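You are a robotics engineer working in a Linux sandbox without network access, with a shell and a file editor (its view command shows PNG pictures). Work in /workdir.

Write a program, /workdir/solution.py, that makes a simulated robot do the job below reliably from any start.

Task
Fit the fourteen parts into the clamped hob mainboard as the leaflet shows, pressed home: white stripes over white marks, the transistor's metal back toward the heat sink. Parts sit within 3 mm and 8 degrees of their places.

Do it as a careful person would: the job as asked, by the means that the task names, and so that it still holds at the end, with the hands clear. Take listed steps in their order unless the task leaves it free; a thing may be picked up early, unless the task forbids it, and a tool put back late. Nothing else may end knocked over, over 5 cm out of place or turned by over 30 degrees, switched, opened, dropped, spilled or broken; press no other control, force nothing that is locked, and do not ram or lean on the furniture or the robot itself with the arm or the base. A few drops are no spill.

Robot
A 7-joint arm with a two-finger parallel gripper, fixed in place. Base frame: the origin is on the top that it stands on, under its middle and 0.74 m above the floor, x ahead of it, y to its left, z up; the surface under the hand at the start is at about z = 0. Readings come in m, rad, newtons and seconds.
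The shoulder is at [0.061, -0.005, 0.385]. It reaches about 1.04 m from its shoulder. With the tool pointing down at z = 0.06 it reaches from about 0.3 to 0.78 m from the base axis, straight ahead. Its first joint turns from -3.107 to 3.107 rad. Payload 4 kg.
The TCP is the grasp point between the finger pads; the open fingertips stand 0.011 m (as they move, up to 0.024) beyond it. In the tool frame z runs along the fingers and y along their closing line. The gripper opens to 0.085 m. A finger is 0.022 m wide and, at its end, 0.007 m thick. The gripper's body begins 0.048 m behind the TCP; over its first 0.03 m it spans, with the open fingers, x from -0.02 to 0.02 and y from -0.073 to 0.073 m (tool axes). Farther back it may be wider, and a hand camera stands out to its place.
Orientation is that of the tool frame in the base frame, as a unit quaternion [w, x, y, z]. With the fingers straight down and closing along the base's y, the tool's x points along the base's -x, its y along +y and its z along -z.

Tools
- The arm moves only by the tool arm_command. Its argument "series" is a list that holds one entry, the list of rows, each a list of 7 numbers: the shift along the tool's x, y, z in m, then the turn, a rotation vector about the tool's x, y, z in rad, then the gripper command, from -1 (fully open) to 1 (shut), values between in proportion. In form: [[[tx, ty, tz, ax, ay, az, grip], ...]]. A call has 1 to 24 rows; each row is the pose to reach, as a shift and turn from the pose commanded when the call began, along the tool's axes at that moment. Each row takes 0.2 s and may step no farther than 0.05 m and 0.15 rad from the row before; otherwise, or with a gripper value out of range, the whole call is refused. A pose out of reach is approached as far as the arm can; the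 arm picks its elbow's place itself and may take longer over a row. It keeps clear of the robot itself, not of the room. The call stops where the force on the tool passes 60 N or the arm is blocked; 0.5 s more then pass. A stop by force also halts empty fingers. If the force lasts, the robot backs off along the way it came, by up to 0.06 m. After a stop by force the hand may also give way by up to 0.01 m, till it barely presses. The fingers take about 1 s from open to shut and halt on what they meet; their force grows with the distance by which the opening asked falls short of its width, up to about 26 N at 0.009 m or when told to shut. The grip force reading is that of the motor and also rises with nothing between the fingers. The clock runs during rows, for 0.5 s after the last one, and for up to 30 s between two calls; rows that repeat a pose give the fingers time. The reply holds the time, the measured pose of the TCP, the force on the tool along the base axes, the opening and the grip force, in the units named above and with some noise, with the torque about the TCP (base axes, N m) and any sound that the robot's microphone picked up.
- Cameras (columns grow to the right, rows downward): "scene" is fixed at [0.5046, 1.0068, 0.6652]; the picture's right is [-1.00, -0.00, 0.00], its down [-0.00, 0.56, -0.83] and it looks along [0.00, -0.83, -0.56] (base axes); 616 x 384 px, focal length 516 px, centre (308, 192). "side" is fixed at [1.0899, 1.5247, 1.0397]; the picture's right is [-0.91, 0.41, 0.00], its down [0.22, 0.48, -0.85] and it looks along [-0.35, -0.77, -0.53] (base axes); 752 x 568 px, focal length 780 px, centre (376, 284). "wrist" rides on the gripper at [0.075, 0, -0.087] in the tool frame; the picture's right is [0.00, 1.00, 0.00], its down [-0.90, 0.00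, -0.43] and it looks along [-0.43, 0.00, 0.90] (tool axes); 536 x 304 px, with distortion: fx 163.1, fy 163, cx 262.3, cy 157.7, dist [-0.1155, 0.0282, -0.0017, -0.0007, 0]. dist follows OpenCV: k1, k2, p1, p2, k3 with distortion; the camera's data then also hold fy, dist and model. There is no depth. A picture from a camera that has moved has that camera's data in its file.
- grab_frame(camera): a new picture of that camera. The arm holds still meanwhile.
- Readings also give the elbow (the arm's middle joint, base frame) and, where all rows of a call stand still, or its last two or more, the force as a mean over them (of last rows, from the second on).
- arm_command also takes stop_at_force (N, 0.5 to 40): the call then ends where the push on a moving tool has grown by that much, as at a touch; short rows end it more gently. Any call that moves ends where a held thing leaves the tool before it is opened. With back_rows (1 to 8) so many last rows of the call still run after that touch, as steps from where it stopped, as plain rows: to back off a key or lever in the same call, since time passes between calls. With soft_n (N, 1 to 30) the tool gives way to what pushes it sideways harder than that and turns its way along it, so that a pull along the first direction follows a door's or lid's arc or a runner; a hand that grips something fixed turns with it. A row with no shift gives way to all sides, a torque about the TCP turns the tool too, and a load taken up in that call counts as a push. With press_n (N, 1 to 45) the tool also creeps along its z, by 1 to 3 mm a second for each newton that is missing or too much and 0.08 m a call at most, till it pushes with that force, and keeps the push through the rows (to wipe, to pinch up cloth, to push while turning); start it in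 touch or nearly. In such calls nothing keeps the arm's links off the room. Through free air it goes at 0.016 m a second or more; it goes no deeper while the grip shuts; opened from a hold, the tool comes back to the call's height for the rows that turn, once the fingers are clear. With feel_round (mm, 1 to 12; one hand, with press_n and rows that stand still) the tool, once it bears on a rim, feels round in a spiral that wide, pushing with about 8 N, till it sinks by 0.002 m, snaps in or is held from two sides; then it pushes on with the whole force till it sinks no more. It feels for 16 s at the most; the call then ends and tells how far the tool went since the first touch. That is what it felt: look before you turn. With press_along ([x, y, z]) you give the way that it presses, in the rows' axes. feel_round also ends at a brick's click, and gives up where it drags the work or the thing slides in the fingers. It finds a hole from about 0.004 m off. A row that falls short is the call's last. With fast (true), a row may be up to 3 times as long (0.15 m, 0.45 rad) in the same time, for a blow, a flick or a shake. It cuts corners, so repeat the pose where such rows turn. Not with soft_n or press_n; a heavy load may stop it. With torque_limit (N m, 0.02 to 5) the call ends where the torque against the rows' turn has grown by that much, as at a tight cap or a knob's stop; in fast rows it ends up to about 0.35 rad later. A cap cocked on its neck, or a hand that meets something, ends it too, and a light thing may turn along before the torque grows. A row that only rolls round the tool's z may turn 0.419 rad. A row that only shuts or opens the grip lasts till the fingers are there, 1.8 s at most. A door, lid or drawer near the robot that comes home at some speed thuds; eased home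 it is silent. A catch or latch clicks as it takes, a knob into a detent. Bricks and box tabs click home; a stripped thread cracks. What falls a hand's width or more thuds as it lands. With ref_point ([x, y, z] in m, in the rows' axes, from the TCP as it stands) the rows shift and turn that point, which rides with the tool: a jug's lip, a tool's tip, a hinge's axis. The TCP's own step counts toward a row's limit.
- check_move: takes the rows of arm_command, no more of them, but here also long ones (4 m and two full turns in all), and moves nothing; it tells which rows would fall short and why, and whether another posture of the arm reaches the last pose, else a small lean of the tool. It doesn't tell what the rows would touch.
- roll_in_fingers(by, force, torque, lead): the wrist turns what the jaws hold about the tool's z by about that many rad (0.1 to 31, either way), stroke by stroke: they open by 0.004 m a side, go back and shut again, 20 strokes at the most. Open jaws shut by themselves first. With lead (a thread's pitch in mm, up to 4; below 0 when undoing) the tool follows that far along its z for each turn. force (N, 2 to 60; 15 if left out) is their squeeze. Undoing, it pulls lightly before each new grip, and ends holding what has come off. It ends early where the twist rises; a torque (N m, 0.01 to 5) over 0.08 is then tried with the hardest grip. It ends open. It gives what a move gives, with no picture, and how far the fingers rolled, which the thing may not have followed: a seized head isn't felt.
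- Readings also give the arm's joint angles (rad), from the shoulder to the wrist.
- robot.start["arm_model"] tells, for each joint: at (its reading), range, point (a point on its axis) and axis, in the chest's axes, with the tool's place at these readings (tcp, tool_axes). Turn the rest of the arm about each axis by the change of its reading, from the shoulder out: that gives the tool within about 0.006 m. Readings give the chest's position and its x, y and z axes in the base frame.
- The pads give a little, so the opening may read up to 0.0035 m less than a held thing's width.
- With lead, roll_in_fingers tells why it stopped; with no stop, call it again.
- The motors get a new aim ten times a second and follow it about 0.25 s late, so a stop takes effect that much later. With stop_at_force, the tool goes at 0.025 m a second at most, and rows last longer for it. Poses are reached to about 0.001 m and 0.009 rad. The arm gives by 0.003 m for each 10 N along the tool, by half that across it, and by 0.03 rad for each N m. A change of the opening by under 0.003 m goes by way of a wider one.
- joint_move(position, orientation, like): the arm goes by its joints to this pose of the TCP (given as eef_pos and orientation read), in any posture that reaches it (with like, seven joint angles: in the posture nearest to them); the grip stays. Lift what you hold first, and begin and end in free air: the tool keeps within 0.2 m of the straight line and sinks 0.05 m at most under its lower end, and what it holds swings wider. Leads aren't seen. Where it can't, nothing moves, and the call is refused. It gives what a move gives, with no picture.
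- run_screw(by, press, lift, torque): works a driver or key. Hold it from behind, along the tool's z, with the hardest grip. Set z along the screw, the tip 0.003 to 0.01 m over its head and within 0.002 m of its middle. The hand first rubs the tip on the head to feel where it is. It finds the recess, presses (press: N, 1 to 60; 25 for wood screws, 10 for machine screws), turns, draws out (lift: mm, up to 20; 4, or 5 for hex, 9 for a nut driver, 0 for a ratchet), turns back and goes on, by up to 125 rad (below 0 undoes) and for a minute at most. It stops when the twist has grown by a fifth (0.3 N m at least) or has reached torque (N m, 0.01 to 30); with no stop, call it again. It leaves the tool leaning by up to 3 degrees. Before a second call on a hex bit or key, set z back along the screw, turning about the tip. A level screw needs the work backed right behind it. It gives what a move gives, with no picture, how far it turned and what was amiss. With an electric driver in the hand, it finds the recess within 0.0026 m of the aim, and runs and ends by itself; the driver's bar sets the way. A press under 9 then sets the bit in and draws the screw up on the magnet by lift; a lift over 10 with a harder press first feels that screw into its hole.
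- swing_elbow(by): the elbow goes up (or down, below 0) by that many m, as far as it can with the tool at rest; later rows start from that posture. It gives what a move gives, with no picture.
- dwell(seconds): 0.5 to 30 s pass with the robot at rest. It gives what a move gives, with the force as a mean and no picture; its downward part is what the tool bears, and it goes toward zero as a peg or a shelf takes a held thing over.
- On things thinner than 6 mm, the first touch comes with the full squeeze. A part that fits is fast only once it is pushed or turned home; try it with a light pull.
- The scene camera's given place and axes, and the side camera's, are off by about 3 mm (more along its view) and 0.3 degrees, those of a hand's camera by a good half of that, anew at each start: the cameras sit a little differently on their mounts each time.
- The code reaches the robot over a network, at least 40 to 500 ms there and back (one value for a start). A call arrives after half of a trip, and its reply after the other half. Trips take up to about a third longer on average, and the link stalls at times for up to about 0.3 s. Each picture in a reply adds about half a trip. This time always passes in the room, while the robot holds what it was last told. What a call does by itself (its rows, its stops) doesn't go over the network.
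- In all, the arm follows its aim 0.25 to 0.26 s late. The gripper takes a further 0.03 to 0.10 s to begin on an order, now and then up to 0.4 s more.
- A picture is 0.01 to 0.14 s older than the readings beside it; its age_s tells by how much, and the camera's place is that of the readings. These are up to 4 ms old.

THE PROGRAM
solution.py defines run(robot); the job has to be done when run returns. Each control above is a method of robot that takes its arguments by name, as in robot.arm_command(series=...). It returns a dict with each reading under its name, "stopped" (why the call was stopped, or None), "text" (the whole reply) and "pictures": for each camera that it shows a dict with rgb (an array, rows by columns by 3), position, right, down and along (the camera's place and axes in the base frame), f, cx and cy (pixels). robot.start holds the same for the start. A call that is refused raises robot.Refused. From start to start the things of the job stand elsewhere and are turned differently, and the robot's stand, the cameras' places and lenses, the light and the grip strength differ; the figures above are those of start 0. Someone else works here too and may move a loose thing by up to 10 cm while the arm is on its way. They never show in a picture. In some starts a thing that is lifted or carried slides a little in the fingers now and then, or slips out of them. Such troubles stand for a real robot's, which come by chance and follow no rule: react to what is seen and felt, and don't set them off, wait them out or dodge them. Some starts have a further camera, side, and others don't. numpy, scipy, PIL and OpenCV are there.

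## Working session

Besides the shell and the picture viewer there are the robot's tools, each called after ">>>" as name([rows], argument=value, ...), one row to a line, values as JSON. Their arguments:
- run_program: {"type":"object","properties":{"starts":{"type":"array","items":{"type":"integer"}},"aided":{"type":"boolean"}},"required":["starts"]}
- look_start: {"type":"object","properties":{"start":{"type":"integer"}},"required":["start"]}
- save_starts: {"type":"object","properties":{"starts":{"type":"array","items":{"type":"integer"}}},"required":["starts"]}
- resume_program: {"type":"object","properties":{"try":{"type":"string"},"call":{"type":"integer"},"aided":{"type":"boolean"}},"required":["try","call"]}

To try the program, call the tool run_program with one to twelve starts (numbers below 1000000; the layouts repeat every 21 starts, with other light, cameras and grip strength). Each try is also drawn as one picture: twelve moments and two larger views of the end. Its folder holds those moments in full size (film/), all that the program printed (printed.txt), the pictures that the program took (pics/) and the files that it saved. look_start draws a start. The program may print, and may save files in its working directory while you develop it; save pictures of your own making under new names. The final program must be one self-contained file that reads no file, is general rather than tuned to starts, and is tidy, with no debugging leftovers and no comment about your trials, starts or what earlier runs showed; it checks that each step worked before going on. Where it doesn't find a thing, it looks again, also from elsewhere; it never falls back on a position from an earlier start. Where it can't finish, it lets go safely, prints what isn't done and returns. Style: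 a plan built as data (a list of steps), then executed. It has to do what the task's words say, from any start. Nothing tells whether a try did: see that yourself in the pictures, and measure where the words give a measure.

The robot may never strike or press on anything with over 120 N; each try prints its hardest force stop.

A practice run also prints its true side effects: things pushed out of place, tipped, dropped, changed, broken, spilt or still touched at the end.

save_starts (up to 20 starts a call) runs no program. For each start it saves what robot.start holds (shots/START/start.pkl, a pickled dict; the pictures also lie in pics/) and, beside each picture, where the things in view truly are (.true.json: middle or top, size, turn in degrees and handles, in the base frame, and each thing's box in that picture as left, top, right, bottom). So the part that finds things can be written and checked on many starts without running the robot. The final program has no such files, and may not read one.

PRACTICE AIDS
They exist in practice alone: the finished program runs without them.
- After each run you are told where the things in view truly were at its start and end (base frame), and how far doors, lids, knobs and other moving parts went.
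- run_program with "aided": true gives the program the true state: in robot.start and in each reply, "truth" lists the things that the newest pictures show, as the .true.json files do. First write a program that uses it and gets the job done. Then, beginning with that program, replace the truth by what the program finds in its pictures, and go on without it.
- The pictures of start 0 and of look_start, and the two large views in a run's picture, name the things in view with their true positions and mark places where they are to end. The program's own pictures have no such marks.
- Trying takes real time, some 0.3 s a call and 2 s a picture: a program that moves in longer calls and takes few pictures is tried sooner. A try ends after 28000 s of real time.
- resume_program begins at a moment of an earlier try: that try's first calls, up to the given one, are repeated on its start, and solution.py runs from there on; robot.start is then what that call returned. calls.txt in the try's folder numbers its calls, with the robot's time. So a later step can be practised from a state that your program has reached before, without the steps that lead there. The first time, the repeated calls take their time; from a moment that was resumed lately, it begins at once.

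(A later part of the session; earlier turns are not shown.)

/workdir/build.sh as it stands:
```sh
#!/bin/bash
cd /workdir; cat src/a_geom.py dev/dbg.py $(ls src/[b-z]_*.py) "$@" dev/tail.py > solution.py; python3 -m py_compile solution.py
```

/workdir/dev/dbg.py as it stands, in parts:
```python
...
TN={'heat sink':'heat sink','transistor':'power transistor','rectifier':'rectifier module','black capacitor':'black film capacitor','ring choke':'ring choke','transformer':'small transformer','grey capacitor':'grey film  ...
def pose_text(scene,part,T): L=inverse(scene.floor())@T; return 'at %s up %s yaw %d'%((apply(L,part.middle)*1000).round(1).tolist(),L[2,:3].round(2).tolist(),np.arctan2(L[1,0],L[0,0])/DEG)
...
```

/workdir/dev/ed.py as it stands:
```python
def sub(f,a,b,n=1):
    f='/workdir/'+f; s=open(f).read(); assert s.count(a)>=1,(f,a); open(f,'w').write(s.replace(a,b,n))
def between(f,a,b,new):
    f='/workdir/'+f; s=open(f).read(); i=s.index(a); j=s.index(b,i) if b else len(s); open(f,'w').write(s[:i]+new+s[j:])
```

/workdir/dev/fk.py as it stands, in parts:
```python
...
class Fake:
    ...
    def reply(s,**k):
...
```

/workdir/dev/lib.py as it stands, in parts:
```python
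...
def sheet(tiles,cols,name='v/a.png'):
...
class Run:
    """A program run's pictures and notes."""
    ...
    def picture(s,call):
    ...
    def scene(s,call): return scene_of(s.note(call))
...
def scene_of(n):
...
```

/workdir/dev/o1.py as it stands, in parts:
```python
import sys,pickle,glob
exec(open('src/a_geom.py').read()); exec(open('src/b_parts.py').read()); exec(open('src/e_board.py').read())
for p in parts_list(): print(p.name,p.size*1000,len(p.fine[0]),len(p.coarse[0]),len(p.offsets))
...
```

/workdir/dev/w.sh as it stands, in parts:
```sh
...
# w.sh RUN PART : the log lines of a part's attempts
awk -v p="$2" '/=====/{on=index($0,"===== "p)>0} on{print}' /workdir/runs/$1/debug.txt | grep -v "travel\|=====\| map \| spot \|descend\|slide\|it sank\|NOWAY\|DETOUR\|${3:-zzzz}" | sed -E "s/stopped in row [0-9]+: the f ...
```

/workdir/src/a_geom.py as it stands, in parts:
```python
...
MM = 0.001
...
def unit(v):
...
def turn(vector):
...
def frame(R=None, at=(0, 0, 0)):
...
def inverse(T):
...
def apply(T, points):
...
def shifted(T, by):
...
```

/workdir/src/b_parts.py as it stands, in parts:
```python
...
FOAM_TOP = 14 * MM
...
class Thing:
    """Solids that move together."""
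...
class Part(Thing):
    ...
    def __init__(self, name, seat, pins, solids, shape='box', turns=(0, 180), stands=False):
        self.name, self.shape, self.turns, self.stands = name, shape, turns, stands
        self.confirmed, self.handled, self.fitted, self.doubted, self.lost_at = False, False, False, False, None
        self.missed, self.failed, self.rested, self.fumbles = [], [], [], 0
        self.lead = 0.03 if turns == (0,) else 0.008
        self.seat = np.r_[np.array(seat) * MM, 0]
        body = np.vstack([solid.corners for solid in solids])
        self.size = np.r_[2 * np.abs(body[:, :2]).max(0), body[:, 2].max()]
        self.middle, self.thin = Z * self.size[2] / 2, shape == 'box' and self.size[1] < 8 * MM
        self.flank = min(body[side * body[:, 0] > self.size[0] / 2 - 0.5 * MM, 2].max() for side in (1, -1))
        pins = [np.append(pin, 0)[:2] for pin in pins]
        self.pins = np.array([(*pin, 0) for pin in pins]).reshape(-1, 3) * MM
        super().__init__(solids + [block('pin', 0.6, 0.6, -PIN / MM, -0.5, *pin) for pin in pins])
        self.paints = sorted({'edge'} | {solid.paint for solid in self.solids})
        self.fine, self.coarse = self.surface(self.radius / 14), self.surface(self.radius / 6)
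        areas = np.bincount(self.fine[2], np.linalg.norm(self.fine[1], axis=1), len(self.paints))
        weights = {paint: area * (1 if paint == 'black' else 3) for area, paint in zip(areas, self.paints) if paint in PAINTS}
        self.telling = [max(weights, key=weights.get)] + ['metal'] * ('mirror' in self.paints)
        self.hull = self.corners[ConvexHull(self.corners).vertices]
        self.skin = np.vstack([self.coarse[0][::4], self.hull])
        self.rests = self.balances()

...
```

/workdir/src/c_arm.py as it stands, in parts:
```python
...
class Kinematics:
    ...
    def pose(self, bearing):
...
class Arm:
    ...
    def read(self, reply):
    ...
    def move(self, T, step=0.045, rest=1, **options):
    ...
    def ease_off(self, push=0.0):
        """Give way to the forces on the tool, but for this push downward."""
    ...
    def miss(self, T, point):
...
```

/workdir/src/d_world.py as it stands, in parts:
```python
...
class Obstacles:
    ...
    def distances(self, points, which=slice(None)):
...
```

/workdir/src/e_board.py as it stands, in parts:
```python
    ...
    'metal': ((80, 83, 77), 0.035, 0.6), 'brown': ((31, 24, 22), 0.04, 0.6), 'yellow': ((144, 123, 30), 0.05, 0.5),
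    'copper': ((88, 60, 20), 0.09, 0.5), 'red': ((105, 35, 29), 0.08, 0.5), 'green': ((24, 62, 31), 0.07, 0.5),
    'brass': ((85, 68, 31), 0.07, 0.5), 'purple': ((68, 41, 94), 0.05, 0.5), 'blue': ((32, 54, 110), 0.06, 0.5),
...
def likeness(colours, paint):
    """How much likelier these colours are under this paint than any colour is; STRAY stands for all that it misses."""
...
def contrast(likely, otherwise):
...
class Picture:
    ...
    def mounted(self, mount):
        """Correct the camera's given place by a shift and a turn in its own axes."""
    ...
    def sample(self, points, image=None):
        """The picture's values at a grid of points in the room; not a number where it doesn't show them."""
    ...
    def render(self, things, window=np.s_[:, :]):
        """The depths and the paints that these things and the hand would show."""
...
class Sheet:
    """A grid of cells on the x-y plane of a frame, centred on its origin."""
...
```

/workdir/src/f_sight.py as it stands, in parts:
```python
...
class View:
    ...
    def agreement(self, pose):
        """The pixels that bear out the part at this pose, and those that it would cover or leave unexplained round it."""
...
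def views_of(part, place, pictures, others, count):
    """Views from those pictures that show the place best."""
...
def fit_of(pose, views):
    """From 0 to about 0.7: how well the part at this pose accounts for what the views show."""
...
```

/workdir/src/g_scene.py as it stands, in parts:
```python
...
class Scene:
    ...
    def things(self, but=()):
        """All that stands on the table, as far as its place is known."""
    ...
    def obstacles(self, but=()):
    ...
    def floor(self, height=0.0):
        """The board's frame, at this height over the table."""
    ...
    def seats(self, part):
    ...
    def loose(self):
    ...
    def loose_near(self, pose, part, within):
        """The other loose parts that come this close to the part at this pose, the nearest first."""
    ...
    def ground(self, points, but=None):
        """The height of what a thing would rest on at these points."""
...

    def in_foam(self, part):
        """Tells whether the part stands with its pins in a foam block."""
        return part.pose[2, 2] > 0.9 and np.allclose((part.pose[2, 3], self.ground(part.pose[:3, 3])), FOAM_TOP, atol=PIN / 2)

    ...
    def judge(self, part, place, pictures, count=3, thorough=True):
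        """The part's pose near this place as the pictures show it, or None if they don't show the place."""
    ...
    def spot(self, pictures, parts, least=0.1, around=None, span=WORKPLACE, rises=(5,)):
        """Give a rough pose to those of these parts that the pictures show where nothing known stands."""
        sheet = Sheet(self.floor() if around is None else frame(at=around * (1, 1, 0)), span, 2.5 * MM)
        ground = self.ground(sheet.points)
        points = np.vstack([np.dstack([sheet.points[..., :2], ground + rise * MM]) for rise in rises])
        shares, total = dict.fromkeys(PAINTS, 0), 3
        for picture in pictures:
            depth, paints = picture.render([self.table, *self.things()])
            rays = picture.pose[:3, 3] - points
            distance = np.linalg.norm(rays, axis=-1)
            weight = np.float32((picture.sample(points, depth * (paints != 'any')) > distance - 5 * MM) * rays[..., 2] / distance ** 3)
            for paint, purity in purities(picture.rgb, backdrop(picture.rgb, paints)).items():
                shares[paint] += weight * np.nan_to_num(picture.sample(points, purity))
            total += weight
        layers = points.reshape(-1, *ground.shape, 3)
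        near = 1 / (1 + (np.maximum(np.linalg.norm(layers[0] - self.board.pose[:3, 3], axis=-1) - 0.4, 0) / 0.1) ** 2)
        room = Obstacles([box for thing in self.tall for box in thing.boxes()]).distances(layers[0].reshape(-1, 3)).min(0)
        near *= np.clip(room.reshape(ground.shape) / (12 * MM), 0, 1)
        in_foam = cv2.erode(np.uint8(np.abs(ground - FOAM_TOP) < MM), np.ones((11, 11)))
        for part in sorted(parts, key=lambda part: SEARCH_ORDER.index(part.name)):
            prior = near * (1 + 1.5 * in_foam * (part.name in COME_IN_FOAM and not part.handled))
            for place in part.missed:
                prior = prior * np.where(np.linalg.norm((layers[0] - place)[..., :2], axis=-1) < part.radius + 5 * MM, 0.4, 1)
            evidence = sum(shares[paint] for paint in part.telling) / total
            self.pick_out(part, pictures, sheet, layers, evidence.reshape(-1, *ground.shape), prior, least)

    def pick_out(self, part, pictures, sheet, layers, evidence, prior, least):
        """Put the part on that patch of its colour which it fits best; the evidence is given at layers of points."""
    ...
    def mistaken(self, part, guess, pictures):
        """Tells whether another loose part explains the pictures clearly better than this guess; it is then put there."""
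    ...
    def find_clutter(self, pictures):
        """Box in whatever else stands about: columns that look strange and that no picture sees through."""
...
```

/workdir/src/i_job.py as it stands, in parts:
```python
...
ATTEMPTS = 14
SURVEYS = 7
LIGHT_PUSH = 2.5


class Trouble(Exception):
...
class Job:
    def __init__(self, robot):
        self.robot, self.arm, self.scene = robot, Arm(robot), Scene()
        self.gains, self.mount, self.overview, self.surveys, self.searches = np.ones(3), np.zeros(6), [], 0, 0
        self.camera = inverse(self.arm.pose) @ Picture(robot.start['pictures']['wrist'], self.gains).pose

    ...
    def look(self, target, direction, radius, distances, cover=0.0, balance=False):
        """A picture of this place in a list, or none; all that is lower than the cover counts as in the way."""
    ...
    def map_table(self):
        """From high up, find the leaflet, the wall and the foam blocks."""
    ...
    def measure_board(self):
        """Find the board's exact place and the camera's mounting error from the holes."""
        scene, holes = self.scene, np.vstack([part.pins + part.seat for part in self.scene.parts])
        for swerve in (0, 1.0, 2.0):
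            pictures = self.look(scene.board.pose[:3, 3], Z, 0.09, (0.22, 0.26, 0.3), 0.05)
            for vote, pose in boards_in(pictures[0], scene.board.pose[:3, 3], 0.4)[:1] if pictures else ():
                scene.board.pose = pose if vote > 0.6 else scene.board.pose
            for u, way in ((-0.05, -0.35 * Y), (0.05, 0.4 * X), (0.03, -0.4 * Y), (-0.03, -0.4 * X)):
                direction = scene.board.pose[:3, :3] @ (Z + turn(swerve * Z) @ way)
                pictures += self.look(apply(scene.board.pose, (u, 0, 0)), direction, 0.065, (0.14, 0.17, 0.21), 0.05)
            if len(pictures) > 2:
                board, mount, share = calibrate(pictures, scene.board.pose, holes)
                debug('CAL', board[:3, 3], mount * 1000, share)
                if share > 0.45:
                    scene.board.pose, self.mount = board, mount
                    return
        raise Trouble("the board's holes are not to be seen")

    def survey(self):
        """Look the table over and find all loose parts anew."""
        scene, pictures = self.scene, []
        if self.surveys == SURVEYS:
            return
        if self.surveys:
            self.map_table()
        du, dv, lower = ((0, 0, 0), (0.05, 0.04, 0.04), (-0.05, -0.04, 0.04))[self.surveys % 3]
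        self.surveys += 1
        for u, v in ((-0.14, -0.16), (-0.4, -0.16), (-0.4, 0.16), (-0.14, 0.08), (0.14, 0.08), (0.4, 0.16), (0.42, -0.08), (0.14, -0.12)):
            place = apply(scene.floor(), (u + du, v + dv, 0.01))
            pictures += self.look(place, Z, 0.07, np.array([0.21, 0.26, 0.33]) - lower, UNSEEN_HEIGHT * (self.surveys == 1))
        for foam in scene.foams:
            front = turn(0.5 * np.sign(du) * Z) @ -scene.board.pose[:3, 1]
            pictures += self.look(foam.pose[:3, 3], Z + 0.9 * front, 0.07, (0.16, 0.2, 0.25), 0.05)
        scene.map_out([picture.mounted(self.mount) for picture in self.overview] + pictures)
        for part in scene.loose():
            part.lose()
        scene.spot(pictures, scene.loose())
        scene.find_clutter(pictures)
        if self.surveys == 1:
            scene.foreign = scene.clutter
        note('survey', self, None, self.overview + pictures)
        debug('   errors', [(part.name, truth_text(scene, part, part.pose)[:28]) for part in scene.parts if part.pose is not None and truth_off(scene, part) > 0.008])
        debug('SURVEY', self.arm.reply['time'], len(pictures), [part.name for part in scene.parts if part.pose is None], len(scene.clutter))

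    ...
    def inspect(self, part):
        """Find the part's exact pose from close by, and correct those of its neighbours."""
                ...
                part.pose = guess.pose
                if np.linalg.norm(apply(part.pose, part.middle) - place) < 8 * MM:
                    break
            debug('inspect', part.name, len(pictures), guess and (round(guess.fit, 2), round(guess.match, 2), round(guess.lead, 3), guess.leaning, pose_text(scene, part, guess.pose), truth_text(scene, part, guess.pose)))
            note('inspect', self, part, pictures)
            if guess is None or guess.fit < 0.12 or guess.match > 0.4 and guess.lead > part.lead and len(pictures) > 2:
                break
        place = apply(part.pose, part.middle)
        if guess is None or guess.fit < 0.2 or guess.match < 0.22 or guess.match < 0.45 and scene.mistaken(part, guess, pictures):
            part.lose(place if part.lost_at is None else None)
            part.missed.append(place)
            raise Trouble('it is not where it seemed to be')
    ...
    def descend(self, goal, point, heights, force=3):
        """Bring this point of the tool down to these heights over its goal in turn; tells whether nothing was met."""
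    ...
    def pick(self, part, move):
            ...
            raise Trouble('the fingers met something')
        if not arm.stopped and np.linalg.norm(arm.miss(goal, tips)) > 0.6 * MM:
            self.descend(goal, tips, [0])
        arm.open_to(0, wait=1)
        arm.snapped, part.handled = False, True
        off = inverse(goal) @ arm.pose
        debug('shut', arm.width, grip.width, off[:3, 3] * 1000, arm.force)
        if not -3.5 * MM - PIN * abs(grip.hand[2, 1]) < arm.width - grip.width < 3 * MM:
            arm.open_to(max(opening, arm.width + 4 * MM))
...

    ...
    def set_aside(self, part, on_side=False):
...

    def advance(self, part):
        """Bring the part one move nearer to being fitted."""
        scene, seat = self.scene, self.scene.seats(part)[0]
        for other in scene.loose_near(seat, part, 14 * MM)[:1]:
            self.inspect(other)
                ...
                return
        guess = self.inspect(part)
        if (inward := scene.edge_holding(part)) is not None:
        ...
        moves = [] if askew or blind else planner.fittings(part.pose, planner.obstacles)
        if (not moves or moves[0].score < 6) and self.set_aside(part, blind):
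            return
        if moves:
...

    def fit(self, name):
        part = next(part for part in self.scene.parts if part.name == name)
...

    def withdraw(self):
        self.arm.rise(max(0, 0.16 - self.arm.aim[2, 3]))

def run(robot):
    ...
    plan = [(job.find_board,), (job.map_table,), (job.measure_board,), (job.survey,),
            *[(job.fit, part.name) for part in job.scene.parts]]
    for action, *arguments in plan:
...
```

View /workdir/v/a.png

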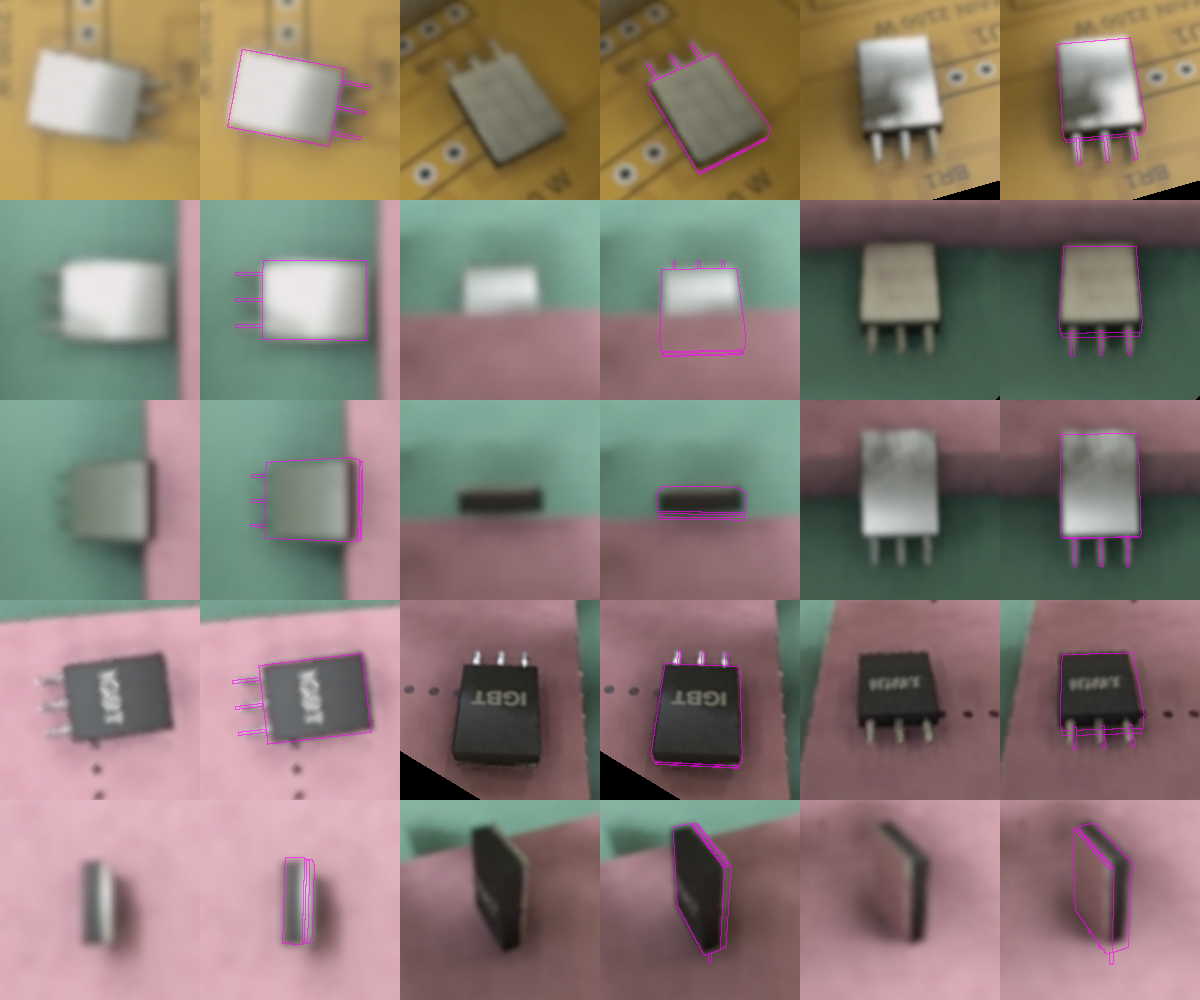

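```bash
cd /workdir && cat > /tmp/e3.py <<'EOF'
exec(open('/workdir/dev/ed.py').read())
f='src/f_sight.py'
between(f,"        marks = {'pin'","        layers = [marks",'''        marks = {'pin': 5 * glint, 'ridge': 3 * glint, 'edge': edge, 'print': 1 + edge, 'any': 0 * edge}
        if 'mirror' in part.paints:
            bright, dark = likeness(colours, 'metal') + likeness(colours, 'white'), likeness(colours, 'black')
            marks.update(mirror=np.maximum(contrast(bright, behind + 2 * dark), 0), black=contrast(dark, behind + 0.02 * bright))
''')
EOF
python3 /tmp/e3.py; time python3 dev/insp.py transistor 021 | sed 's/021_start//; s/\.0\([],]\)/\1/g; s/, /,/g'
```

```text
1 84 3 0.61 0.5 0.093 at [-317.5,-4.7,24.5] up [0,0,1] yaw 0 ([0.1,-1.6,-0.5],-1) 
10 118 3 0.52 0.6 0.103 at [-344.8,17.1,24.5] up [0,0,1] yaw 18 ([1.4,-0.7,-0.5],2) 
11 93 3 0.44 0.4 0.045 at [-326.2,-27.5,24.5] up [0,0,1] yaw -7 ([-1,-0.4,-0.5],-9) 
11 128 3 0.52 0.82 0.078 at [-59.6,-3.9,22.5] up [0,-1,0] yaw 3 ([-1.1,-0.2,-0.5],-1) 
11 151 3 0.3 0.57 0.016 at [-45.1,-135.4,2.5] up [0,-1,0] yaw 117 ([-0.2,0.2,-0.5],-2) 
13 80 3 0.55 0.55 0.133 at [-317.3,-4.9,24.5] up [0,0,1] yaw 0 ([-0.1,1.1,-0.5],1) 
15 94 3 0.48 0.41 0.117 at [-317.6,-4.3,24.5] up [0,0,1] yaw -1 ([0.6,-1,-0.5],-2) 
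15 129 None
15 151 3 0.16 0.22 0.12 at [41.3,174.3,38.9] up [0.69,0.58,-0.43] yaw -30 ([-73.3,-180.7,17.2],-20) 
15 157 5 0.33 0.08 0.0 at [37.5,175.1,46.3] up [0.2,0.93,-0.3] yaw -4 ([-69.3,-181.7,24.3],7) 
15 222 3 0.66 0.68 0.087 at [-32.5,-6.4,22.5] up [0,1,0] yaw -10 ([-0.1,-0.1,-0.5],0) 
15 244 3 0.85 0.75 0.056 at [-299.8,-90.5,2.5] up [0,1,0] yaw 179 ([-0.3,-0.9,-0.5],0) 
15 267 3 0.81 0.63 0.079 at [-299.3,-84.5,11.6] up [-0.11,0.76,0.65] yaw 174 ([0.2,-0.5,0.7],-6) 
16 199 3 0.47 0.3 0.039 at [-349.7,-2.6,24.5] up [0,0,1] yaw -8 ([-0.2,-0.1,-0.5],-13) 
16 204 5 0.47 0.35 0.065 at [-349.6,-2.5,24.5] up [0,0,1] yaw -4 ([-0.2,-0.2,-0.5],-9) 
17 95 3 0.5 0.4 0.075 at [-316.7,-5,24.5] up [0,0,1] yaw -3 ([-0.2,0,-0.5],-4) 
17 127 3 0.46 0.64 0.064 at [-73.7,90.9,2.5] up [0,-1,0] yaw -38 ([0.5,0.8,-0.5],0) 
17 149 3 0.46 0.54 0.099 at [-299.8,-84,11.5] up [-0.01,-0.68,0.74] yaw 0 ([-0,0,-0.7],0) 
3 125 3 0.48 0.58 0.146 at [-317.4,-5.9,24.5] up [0,0,1] yaw 1 ([-0.2,1.4,-0.5],1) 
4 86 3 0.58 0.43 0.095 at [-294.4,-6.5,24.5] up [0,0,1] yaw 0 ([-1,-0.7,-0.5],-4) 
4 118 3 0.03 -0.11 0.075 at [-208.1,98.8,23] up [0.99,0.14,-0.08] yaw -29 ([-101.5,-106.9,6.3],-37) 
4 137 3 0.0 1.34 0.194 at [-190.5,-197.8,2.5] up [0,1,0] yaw -133 ([-120.9,194.7,-14.5],219) 
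4 153 3 0.58 0.71 0.081 at [-308.7,-3.1,16.5] up [0,-1,0] yaw 6 ([-1.1,0.7,-0.5],0) 
4 180 3 0.39 0.65 0.071 at [-225.1,-135.8,2.5] up [0,-1,0] yaw 119 ([-0.8,0.1,-0.5],-1) 
5 78 3 0.64 0.51 0.105 at [-317.3,-4.3,24.5] up [0,0,1] yaw -2 ([0.1,-0.1,-0.5],-3) 
7 195 3 0.43 0.41 0.025 at [-316.8,-4.5,24.5] up [0,0,1] yaw -1 ([0.7,-0.9,-0.5],-1) 
9 109 3 0.49 0.43 0.078 at [-294.5,-33.4,24.5] up [0,0,1] yaw -1 ([-0.4,-0,-0.5],-4) 
real	2m1.575s
user	3m53.529s
sys	0m2.555s
```

```bash
cd /workdir && cat > /tmp/s1.py <<'EOF'
exec(open('/workdir/dev/lib.py').read())
tiles=[]
for r,c in zip(sys.argv[1::2],sys.argv[2::2]):
    R=Run(r); n=[n for n in R.N if n['call']<=int(c) and n['kind']=='search'][-1]; S=scene_of(n); p=[p for p in S.parts if p.name==n['part']][0]
    pics=[R.picture(m[0]) for m in n['pics']]; t=np.array(n['truth'][TN[p.name]]['centre']); p.pose=None; p.handled=True
    for P in (pics+pics)[:4]:
        v=t-P.pose[:3,3]; z=unit(v); x=unit(np.cross(z,Z)) if z[2]>-0.99 else unit(np.cross(z,X)); y=np.cross(z,x)
        s=Sheet(frame(np.stack([x,y,z],1),t),(0.12,)*2,0.12/280)
        tiles+=[np.clip(255*(np.nan_to_num(P.sample(s.points))/200).clip(0)**0.75,0,255).astype(np.uint8)]
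    for th in (False,True):
        g=S.judge(p,t,pics,thorough=th); print(r,c,p.name,th,g and (round(g.fit,2),round(g.match,2),pose_text(S,p,g.pose),((apply(g.pose,p.centre)-t)*1000).round(1)))
    debug=lambda *a: print(*a)
    p.lost_at=n['around']; S.spot(pics,[p],0.22,p.lost_at,(0.4,0.4),(5,14,23,32))
sheet(tiles,4)
EOF
python3 /tmp/s1.py 021_start7 1117 021_start17 310 021_start15 119
```

```text
021_start7 1117 control card False (0.09, 0.41, 'at [-3.6, 13.0, 40.1] up [-0.0, 0.14, 0.99] yaw 1', array([-0.5,  1. ,  0.1]))
021_start7 1117 control card True (0.08, 0.43, 'at [-3.6, 12.9, 39.9] up [0.0, 0.14, 0.99] yaw 0', array([-0.5,  1.1, -0.2]))
spot control card []
021_start17 310 ring choke False (0.16, 0.04, 'at [0.9, 6.1, 28.0] up [0.0, -1.0, 0.0] yaw 15', array([-0.6,  0.3,  0. ]))
021_start17 310 ring choke True (0.16, 0.04, 'at [1.0, 6.1, 28.0] up [0.0, -1.0, 0.0] yaw 15', array([-0.7,  0.4,  0. ]))
spot ring choke []
021_start15 119 transistor False (0.68, 0.57, 'at [-32.3, -6.1, 22.5] up [0.0, 1.0, 0.0] yaw -11', array([-0.3, -0.4, -0.5]))
021_start15 119 transistor True (0.68, 0.57, 'at [-32.3, -6.1, 22.5] up [0.0, 1.0, 0.0] yaw -11', array([-0.3, -0.4, -0.5]))
spot transistor [(0.61, 0.57, 0.59, 0.68, [-0.03, 0.004, 0.022]), (0.23, 0.58, 0.38, 0.43, [0.122, 0.068, 0.002]), (0.19, 0.21, 0.12, 0.23, [-0.115, -0.065, 0.021]), (0.19, 0.57, 0.59, 0.68, [-0.03, 0.004, 0.022])]
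```

View /workdir/v/a.png

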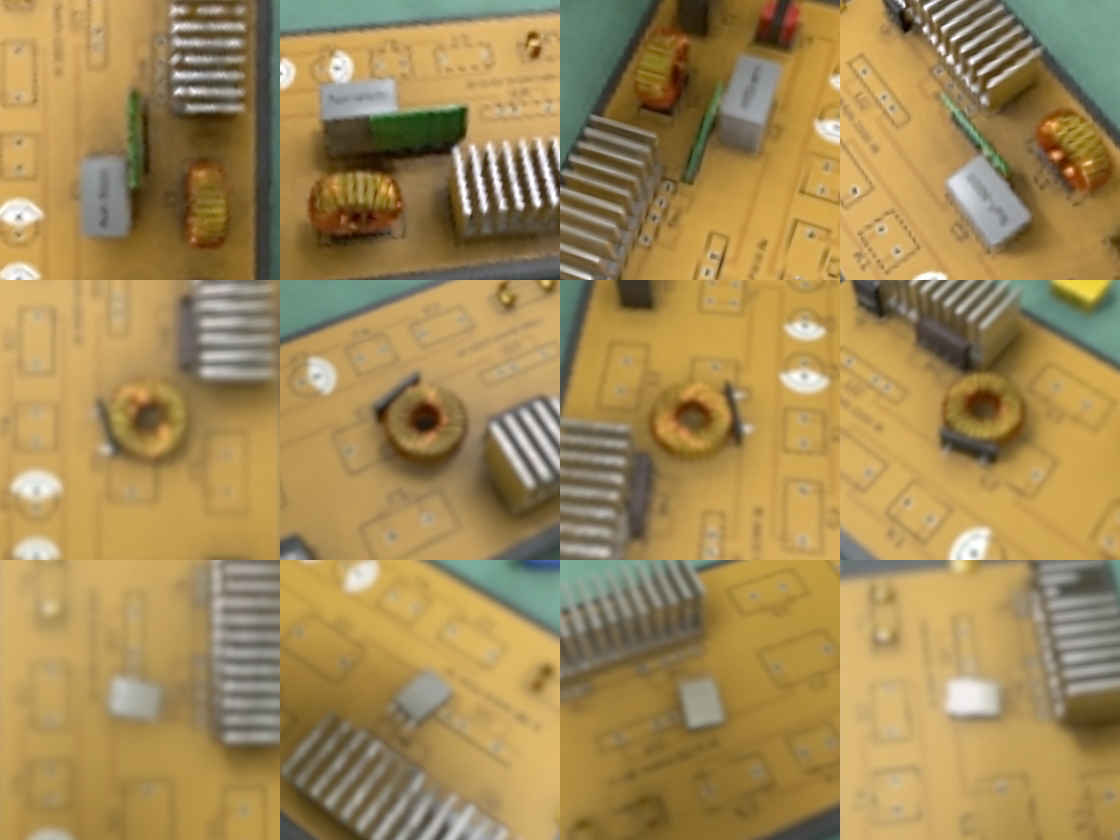

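```bash
cd /workdir && cat > /tmp/s2.py <<'EOF'
exec(open('/workdir/dev/lib.py').read())
R=Run('021_start7'); n=[n for n in R.N if n['call']<=1117 and n['kind']=='search'][-1]; S=scene_of(n); p=[p for p in S.parts if p.name==n['part']][0]
pics=[R.picture(m[0]) for m in n['pics']]; t=np.array(n['truth'][TN[p.name]]['centre']); p.pose=None; p.handled=True
g=S.judge(p,t,pics); V=views_of(p,t,pics,[S.table,*S.things([p])],3)
print([v.agreement(g.pose) for v in V], fit_of(g.pose,V))
d=S.obstacles([p]).distances(apply(g.pose,p.skin)).min(1); print(d.min(),d.argmin(),len(d),len(S.clutter))
for q in S.parts:
    if q.pose is not None: print(q.name,q.fitted,pose_text(S,q,q.pose))
EOF
python3 /tmp/s2.py
```

```text
[(20.139313213708512, 201.5694052101264), (20.246117105955943, 220.76598017522215), (53.67884414607984, 695.078808697087)] 0.08418031108239603
8.673617379884035e-19 1 31 1
heat sink True at [-56.0, 42.0, 36.0] up [0.0, 0.0, 1.0] yaw 0
transistor True at [-82.0, 23.0, 30.5] up [0.0, 0.0, 1.0] yaw 0
rectifier False at [-283.3, -167.7, 2.5] up [0.0, 1.0, 0.0] yaw 179
black capacitor True at [80.0, 42.0, 34.0] up [0.0, 0.0, 1.0] yaw 0
ring choke True at [24.0, 42.0, 38.0] up [0.0, 0.0, 1.0] yaw 180
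transformer True at [78.0, 0.0, 30.5] up [0.0, 0.0, 1.0] yaw 0
grey capacitor True at [20.0, 0.0, 35.0] up [0.0, 0.0, 1.0] yaw 0
relay False at [89.4, 138.7, 8.0] up [0.0, 1.0, 0.0] yaw 127
yellow capacitor False at [-119.4, -190.7, 6.5] up [0.0, 1.0, 0.0] yaw -59
fuse False at [339.1, 88.1, 3.1] up [0.0, 0.0, 1.0] yaw -130
buzzer False at [206.6, 85.7, 13.0] up [0.0, 0.0, 1.0] yaw -31
purple can False at [-129.8, 115.7, 6.0] up [0.11, 0.99, 0.0] yaw 163
blue can False at [271.4, 235.8, 7.4] up [0.16, -0.99, 0.0] yaw -66
```

```bash
cd /workdir && cat >> /tmp/s2.py <<'EOF'
def cols(R,n,pose=None):
    S=scene_of(n); p=[p for p in S.parts if p.name==n['part']][0]; pose=p.pose if pose is None else pose
    for m in n['pics']:
        P=R.picture(m[0]); d,pa=P.render([Thing(p.solids,pose)]); d0,_=P.render([S.table,*S.things([p])])
        mask=cv2.erode(np.uint8((pa=='green')&(d<d0)),np.ones((3,3)))>0
        if mask.sum()>30: c=np.median(P.rgb[mask],0); print('   ',mask.sum(),c.round(),(c/c[1]).round(2),likeness(c[None],'green').round(1),end='')
    print()
cols(R,n,g.pose)
for r in ('021_start5','021_start13','021_start17','021_start3'):
    R=Run(r)
    for n in [n for n in R.N if n['kind']=='inspect' and n['part']=='control card'][:3]:
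        S=scene_of(n); p=S.parts[7]; print(r,pose_text(S,p,p.pose)[:30],end=''); cols(R,n)
EOF
python3 /tmp/s2.py | tail -13 | sed 's/\. / /g; s/  */ /g'
```

```text
blue can False at [271.4, 235.8, 7.4] up [0.16, -0.99, 0.0] yaw -66
 34 [38 49 16.] [0.78 1 0.32] [0.3] 348 [17 30 6.] [0.57 1 0.21] [0.4]
021_start5 at [257.7, 47.2, 28.0] up [0.0 132 [48 87 55.] [0.55 1 0.64] [4.8] 2958 [16 43 21.] [0.38 1 0.5 ] [22.1]
021_start5 at [-95.8, -22.2, 22.8] up [0 1948 [30 87 45.] [0.34 1 0.52] [26.6] 5217 [15 61 29.] [0.25 1 0.47] [12.1] 1899 [26 56 30.] [0.46 1 0.54] [26.8]
021_start5 at [-103.3, -21.5, 22.8] up [0 1749 [ 45 110 64.] [0.41 1 0.58] [12.6] 2996 [29 70 40.] [0.41 1 0.57] [29.2] 1723 [28 57 31.] [0.48 1 0.55] [22.3]
021_start13 at [270.1, -43.5, 28.0] up [0 86 [ 61 112 74.] [0.55 1 0.66] [2.7] 2552 [15 45 20.] [0.33 1 0.46] [18.8] 256 [ 50 100 60.] [0.5 1 0.6] [7.8]
021_start13 at [-48.8, -34.4, 28.3] up [-0 2730 [ 28 103 52.] [0.27 1 0.5 ] [9.7] 957 [33 98 50.] [0.33 1 0.51] [20.6] 1647 [ 47 111 66.] [0.43 1 0.6 ] [10.1]
021_start13 at [-62.7, -27.3, 29.4] up [-0 2976 [ 36 110 56.] [0.32 1 0.51] [14.8] 1619 [42 93 53.] [0.46 1 0.57] [16.4] 2701 [ 74 125 86.] [0.59 1 0.69] [1.3]
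021_start17 at [288.8, 41.8, 28.0] up [0.0 554 [ 54 100 62.] [0.54 1 0.62] [5.1] 1150 [25 64 34.] [0.4 1 0.54] [36.9] 2226 [13 44 20.] [0.3 1 0.45] [13.6]
021_start17 at [-62.7, -21.0, 22.8] up [0 1857 [ 55 120 72.] [0.45 1 0.6 ] [7.1] 3157 [23 80 39.] [0.28 1 0.49] [18.1] 3981 [38 80 51.] [0.47 1 0.64] [10.8]
021_start17 at [-285.6, 135.7, 2.8] up [0 1783 [35 89 49.] [0.39 1 0.55] [25.3] 1110 [26 79 41.] [0.33 1 0.53] [28.3] 2593 [32 76 45.] [0.42 1 0.59] [23.1]
021_start3 at [243.5, -47.7, 28.0] up [0 82 [ 55 108 66.] [0.51 1 0.61] [5.9] 2181 [12 45 20.] [0.27 1 0.44] [10.6] 268 [33 66 38.] [0.5 1 0.56] [17.4]
021_start3 at [-24.6, -36.5, 22.8] up [0 1735 [26 77 38.] [0.33 1 0.49] [31.6] 1095 [33 78 41.] [0.42 1 0.53] [32.4] 3657 [29 76 42.] [0.38 1 0.55] [31.]
```

```bash
cd /workdir && cat > /tmp/e4.py <<'EOF'
exec(open('/workdir/dev/ed.py').read())
sub('src/e_board.py',"'green': ((24, 62, 31), 0.07, 0.5)","'green': ((25, 62, 29), 0.11, 0.6)")
sub('src/b_parts.py',"        self.lead = 0.03 if turns == (0,) else 0.008\n","        self.lead = 0.03 if turns == (0,) else 0.008\n        self.plainness = {'ring': 0.55, 'rod': 1.4}.get(shape, 1)  # copper hardly shows on the board; much looks like a fuse\n")
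f='src/g_scene.py'
sub(f,"prior, least)\n\n    def pick_out","prior, least * part.plainness)\n\n    def pick_out")
f='src/i_job.py'
sub(f,"if guess is None or guess.fit < 0.2 or guess.match < 0.22 or guess.match < 0.45 and scene.mistaken(part, guess, pictures):",
"if guess is None or min(guess.fit, guess.match) < 0.21 * part.plainness or guess.match < 0.45 and scene.mistaken(part, guess, pictures):")
sub(f,"self.gains, self.mount, self.overview, self.surveys, self.searches = np.ones(3), np.zeros(6), [], 0, 0","self.gains, self.mount, self.surveys, self.searches = np.ones(3), np.zeros(6), 0, 0\n        self.overview, self.close_ups = [], []")
sub(f,"                    scene.board.pose, self.mount = board, mount\n","                    scene.board.pose, self.mount, self.close_ups = board, mount, [picture.mounted(mount) for picture in pictures]\n")
sub(f,"""        scene, pictures = self.scene, []
        if self.surveys == SURVEYS:
            return
        if self.surveys:
            self.map_table()
""","""        scene, pictures = self.scene, list(self.close_ups)
        if self.surveys == SURVEYS:
            return
        if self.surveys:
            self.map_table()
            pictures = [picture for side in (1, -1) for picture in
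                        self.look(scene.board.pose[:3, 3], Z + 0.4 * side * turn(self.surveys * Z) @ X, 0.09, (0.18, 0.22, 0.27), 0.05)]
""")
EOF
python3 /tmp/e4.py; cat > dev/surv.py <<'EOF'
# surv.py RUNPREFIX.. : re-run the first surveys (with the calibration pictures)
exec(open('/workdir/dev/lib.py').read())
from multiprocessing import Pool
def one(name):
    global debug
    R=Run(name); n=[n for n in R.N if n['kind']=='survey'][0]; S=scene_of(n); S.clutter=[]
    calls=[m[0] for m in n['pics']]; cal=int([l for l in open(f'/workdir/runs/{name}/debug.txt') if ' CAL ' in l][-1].split()[0][1:])
    extra=[c for c in R.files if c<=cal][-5:] if os.environ.get('B','1')=='1' else []
    pics=[R.picture(c) for c in extra+[c for c in calls if c>cal]]
    for p in S.parts: p.pose=None
    log={}; debug=lambda *a: log.__setitem__(a[1],a[2])
    t0=time.time(); S.spot(pics,S.parts); S.find_clutter(pics); out=[]
    for p in S.parts:
        t=n['truth'].get(TN[p.name])
        if p.pose is None or t and np.linalg.norm(apply(p.pose,p.centre)-t['centre'])>0.009: out.append('\n    %s true %s: %s'%(p.name,t and apply(inverse(S.floor()),t['centre']).round(3),log[p.name]))
    onb=[b for b in S.clutter if S.ground(b[0][:3,3])>0.018]
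    return name,len(pics),'%.0fs'%(time.time()-t0),'fuse',sorted([x[:4] for x in log['fuse']],reverse=True)[:3],'clutter',len(S.clutter),len(onb),''.join(out)
J=[d.split('/')[-1] for a in sys.argv[1:] for d in sorted(glob.glob(f'/workdir/runs/{a}*')) if os.path.exists(d+'/log.pkl')]
with Pool(2) as pool:
    for o in pool.imap(one,J): print(*o,flush=True)
EOF
time python3 dev/surv.py 021
```

```text
021_start1 14 61s fuse [(0.41, 0.52, 0.4, 0.48)] clutter 64 0 
021_start10 15 63s fuse [(0.48, 0.86, 0.7, 0.6), (0.19, 0.67, 0.29, 0.33)] clutter 16 0 
021_start11 14 59s fuse [(0.4, 0.63, 0.48, 0.51)] clutter 50 0 
    grey capacitor true [-0.015  0.127  0.015]: [(0.51, 0.59, 0.51, 0.58, [-0.014, 0.145, 0.009]), (0.2, 0.74, 0.69, 0.67, [-0.019, 0.145, 0.009]), (0.19, -0.08, 0.03, 0.15, [-0.115, -0.026, 0.03]), (0.15, 0.31, 0.07, 0.11, [-0.239, -0.134, 0.006])]
021_start13 14 60s fuse [(0.41, 0.62, 0.46, 0.5)] clutter 42 0 
021_start15 15 66s fuse [(0.5, 0.7, 0.54, 0.54)] clutter 48 0 
021_start16 14 60s fuse [(0.39, 0.45, 0.31, 0.42), (0.22, 0.75, 0.18, 0.3)] clutter 27 0 
    grey capacitor true [-0.288  0.217  0.01 ]: [(0.33, 0.59, 0.53, 0.59, [-0.29, 0.235, 0.009]), (0.23, 0.58, 0.52, 0.59, [-0.271, 0.214, 0.01]), (0.23, 0.62, 0.55, 0.6, [-0.288, 0.242, 0.009]), (0.2, 0.02, 0.09, 0.27, [0.323, 0.063, 0.016]), (0.19, 0.5, 0.17, 0.42, [-0.491, -0.073, 0.006])]
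021_start17 15 63s fuse [(0.47, 0.81, 0.72, 0.65), (0.24, 0.65, 0.17, 0.32), (0.21, 0.77, 0.63, 0.59)] clutter 52 0 
021_start3 15 62s fuse [(0.4, 0.48, 0.37, 0.47)] clutter 19 0 
021_start4 15 74s fuse [(0.4, 0.85, 0.77, 0.67)] clutter 65 0 
021_start5 14 69s fuse [(0.5, 0.89, 0.78, 0.66), (0.18, 0.79, 0.44, 0.45)] clutter 39 0 
021_start7 15 59s fuse [(0.43, 0.77, 0.66, 0.62)] clutter 68 0 
021_start9 15 67s fuse [(0.41, 0.59, 0.35, 0.4)] clutter 64 0 
    heat sink true [-0.251  0.238  0.019]: [(0.37, 0.5, 0.44, 0.55, [-0.254, 0.249, 0.032]), (0.26, -0.05, 0.04, 0.18, [-0.157, 0.117, 0.032]), (0.2, 0.49, 0.41, 0.52, [-0.253, 0.251, 0.006])]
    ring choke true [0.028 0.087 0.017]: [(0.39, 0.42, 0.25, 0.35, [0.045, 0.073, 0.013]), (0.15, 0.22, 0.09, 0.3, [0.489, 0.044, 0.013]), (0.13, 0.2, 0.08, 0.31, [0.496, 0.103, 0.013])]
real	6m34.013s
user	12m35.199s
sys	0m11.007s
```

```bash
cd /workdir && cat > /tmp/e5.py <<'EOF'
exec(open('/workdir/dev/ed.py').read())
f='src/g_scene.py'
sub(f,"    def in_foam(self, part):",'''    def on_board(self, part):
        return part.pose is not None and self.ground(apply(part.pose, part.middle), part) > FOAM_TOP + 2 * MM

    def in_foam(self, part):''')
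f='src/i_job.py'
sub(f,"""        if not arm.stopped and np.linalg.norm(arm.miss(goal, tips)) > 0.6 * MM:
            self.descend(goal, tips, [0])
""","""        if not arm.stopped and np.linalg.norm(arm.miss(goal, tips)) > 0.6 * MM:
            self.descend(goal, tips, [0])
        if np.ptp(apply(move.source, part.hull)[:, 2]) < LOW_PART:
            if not arm.stopped:
                arm.move(shifted(arm.aim, -3.5 * MM * Z), step=0.5 * MM, stop_at_force=2)
            arm.ease_off()
""")
sub(f,"LIGHT_PUSH = 2.5\n","LIGHT_PUSH = 2.5\nLOW_PART = 8 * MM  # beside a lower part the fingertips go right down to what it lies on\n")
between(f,"        for other in scene.loose_near(seat, part, 14 * MM)[:1]:","        guess = self.inspect(part)",'''        for other in self.in_the_way(part)[:1]:
            self.inspect(other)
            if other in self.in_the_way(part) and self.set_aside(other):
                return
''')
sub(f,"    def advance(self, part):",'''    def in_the_way(self, part):
        """The loose parts near this one's seat, and those on the board that would be hemmed in later."""
        scene = self.scene
        strays = [other for other in scene.loose() if other is not part and scene.on_board(other) and len(other.failed) < 2]
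        return scene.loose_near(scene.seats(part)[0], part, 14 * MM) + strays

    def advance(self, part):''')
sub(f,"        if (not moves or moves[0].score < 6) and self.set_aside(part, blind):","""        unsure = scene.on_board(part) and guess.lead < 2 * part.lead or len(part.failed) % 3 == 2 and not scene.in_foam(part)
        if (unsure or not moves or moves[0].score < 6) and self.set_aside(part, blind):""")
between(f,"    def fit(self, name):","    def withdraw(self):",'''    def fit(self, part):
        troubles = 0
        for _ in range(ATTEMPTS):
            if part.fitted:
                return
            debug('=====', part.name, self.arm.reply['time'])
            try:
                self.advance(part)
            except Trouble as trouble:
                print(f'{part.name}: {trouble}; trying again')
                debug('TROUBLE', trouble)
                troubles += 1
                if troubles % 4 == 0:
                    self.survey()
        if not part.fitted:
            raise Trouble(f'the {part.name} is not fitted')

''')
sub(f,"*[(job.fit, part.name) for part in job.scene.parts]]","*[(job.fit, part) for part in job.scene.parts * 2]]")
EOF
python3 /tmp/e5.py; ./build.sh; sed -n 1,200p dev/fk.py | head -90
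```

```text
exec(open('/workdir/dev/lib.py').read())
from multiprocessing import Pool
class Fake:
    class Refused(Exception): pass
    def __init__(s,i):
        s.start=pickle.load(open(f'/workdir/shots/{i}/start.pkl','rb')); s.kin=Kinematics(s.start); s.q=np.array(s.start['joint angles'])
        w,x,y,z=s.start['orientation']; s.T=frame(Rotation.from_quat([x,y,z,w]).as_matrix(),s.start['eef_pos']); s.w=0.085; s.block=0; s.t=0; s.n=dict(j=0)
    def reply(s,**k):
        x,y,z,w=Rotation.from_matrix(s.T[:3,:3]).as_quat()
        return dict(dict(time=round(s.t),eef_pos=s.T[:3,3].tolist(),orientation=[w,x,y,z],force=[0,0,0],wrist_torque=[0,0,0],width=s.w,stopped=None,text='',**{'joint angles':s.q}),**k)
    def arm_command(s,series,**o):
        T0=s.T; last=np.eye(4); assert 1<=len(series[0])<=24
        if o.get('stop_at_force') in (2,2.5) and len(series[0])>5: return s.reply(stopped='touch')
        for r in series[0]:
            S=frame(turn(r[3:6]),r[:3]); d,a=gap(last,S); assert d<=0.05 and a<=0.15,(d,a); last=S
            q=s.kin.track(s.q,[T0@S]); s.t+=0.2
            if q is None: s.n['short']=s.n.get('short',0)+1; return s.reply(text='out of reach')
            s.q=q; s.T=T0@S; s.w=max((1-r[6])/2*STROKE,s.block if r[6]==1 else 0)
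            if r[6]<1: s.block=0
        s.t+=0.8
        if 'press_n' in o: return s.reply(heard='snap' if s.w<1e-4 else None)
        return s.reply()
    def joint_move(s,position,orientation,like):
        w,x,y,z=orientation; s.T=frame(Rotation.from_quat([x,y,z,w]).as_matrix(),position); s.q=np.array(like); s.n['j']+=1; return s.reply()
def one(k):
    global debug,print
    log=[]; debug=lambda *a: log.append(a); print=lambda *a: log.append(('P',)+a)
    S,n=layout(k); F=Fake(n); J=Job(F); J.scene=S; rng=np.random.default_rng(k+int(os.environ.get('SEED',0)))
    def inspect(p):
        return Estimate(p.pose,1,1,0.0 if p.name=='buzzer' else 0.1,lean_of(p,p.pose)>6*DEG)
    J.inspect=inspect; J.picture=lambda *a:None; S.match=lambda *a:1; J.feel_holes=lambda h,p,f: J.descend(h,p,[5])
    pk=J.pick
    def pick(p,m):
        J.arm.open_to(0.02); F.block=0
        oo=J.arm.open_to
        def ot(w,wait=0):
            if w==0: F.block=m.grip.width
            oo(w,wait)
        J.arm.open_to=ot
        try: return pk(p,m)
        finally: J.arm.open_to=oo
    J.pick=pick
    sd=J.set_down
    def set_down(p,h,m): sd(p,h,m); p.pose=m.goal
    J.set_down=set_down
    out=[]
    for p in S.parts:
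        if os.environ.get('SEED'):
            up=p.rests[rng.integers(len(p.rests))] if rng.random()<0.3 else turn(rng.random()*6.3*Z)@Y if p.shape=='can' else Y*rng.choice([1,-1])
            up=Y if up[2]>0.9 and not p.stands else up
            for _ in range(200):
                at=apply(S.floor(),rng.uniform(-1,1,3)*(0.3,0.17,0)); lv=S.ground(at[None])[0]
                T=resting(p,(turn(rng.random()*6.3*Z)@swing(up,Z))[None],at,lv)[0]
                if lv<0.021 and S.obstacles([p]).distances(apply(shifted(T,0.002*Z),p.skin)).min()>0.001 and np.ptp(S.ground(apply(T,p.hull)))==0 and np.linalg.norm(at)>0.3: break
            p.pose=T
        if p.pose is None: out.append(p.name+':-'); continue
        t=time.time(); i0=len(log); keep=p.pose
        for i in range(5):
            try: J.advance(p)
            except Trouble as e:
                log.append(('T',str(e)[:18]))
                if p.pose is None: break
            if p.fitted: break
        if not p.fitted: p.pose=S.seats(p)[0]; p.fitted=True; log.append(('T','FAILED '+pose_text(S,p,keep)))
        d=''
        for a in log[i0:]:
            if a[0]=='move':
                up=eval(a[8].split('up ')[1].split(' yaw')[0])
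                d+=('' if a[1]==p.name else a[1])+('F' if a[2]!='set_down' else 'P' if 0.3<up[2]<0.95 else 'T' if up[2]<-0.9 else 'E' if abs(up[0])>0.9 and p.shape!='can' else 's')+('%.0f'%a[4] if a[4]<2 else '')+('t%d'%(a[6]*1000) if a[6]<PLAY else '')+('z' if abs(a[7][0][2])>0.5 else '')
            if a[0]=='T': d+='<'+a[1]+'>'
            if a[0]=='top touch' and a[3]>9: d+='L%d'%a[3]
        if d not in('F','sF'): out.append(f'{p.name[:6]}:{d}'+(f'({time.time()-t:.0f}s)' if time.time()-t>40 else ''))
    pickle.dump(log,open(f'v/fk{k}.pkl','wb'))
    return f'{k} {F.n} '+' '.join(out)
with Pool(2) as pool:
    for o in pool.imap(one,[k for k in range(21) if k!=18] if sys.argv[1]=='all' else eval(sys.argv[1])): sys.stdout.write(o+'\n'); sys.stdout.flush()
```

```bash
cd /workdir && time python3 dev/fk.py "[1,5]" && cp -r src old/src10
```

```text
1 {'j': 0} heat s:fusesF ring c:sF1 buzzer:st2F1 purple:sF1 blue c:szF2
5 {'j': 0} rectif:P2F ring c:szF1 relay:szF buzzer:sF1L16 purple:sF1L16 blue c:sF2
real	1m13.054s
user	2m6.608s
sys	0m0.997s
```

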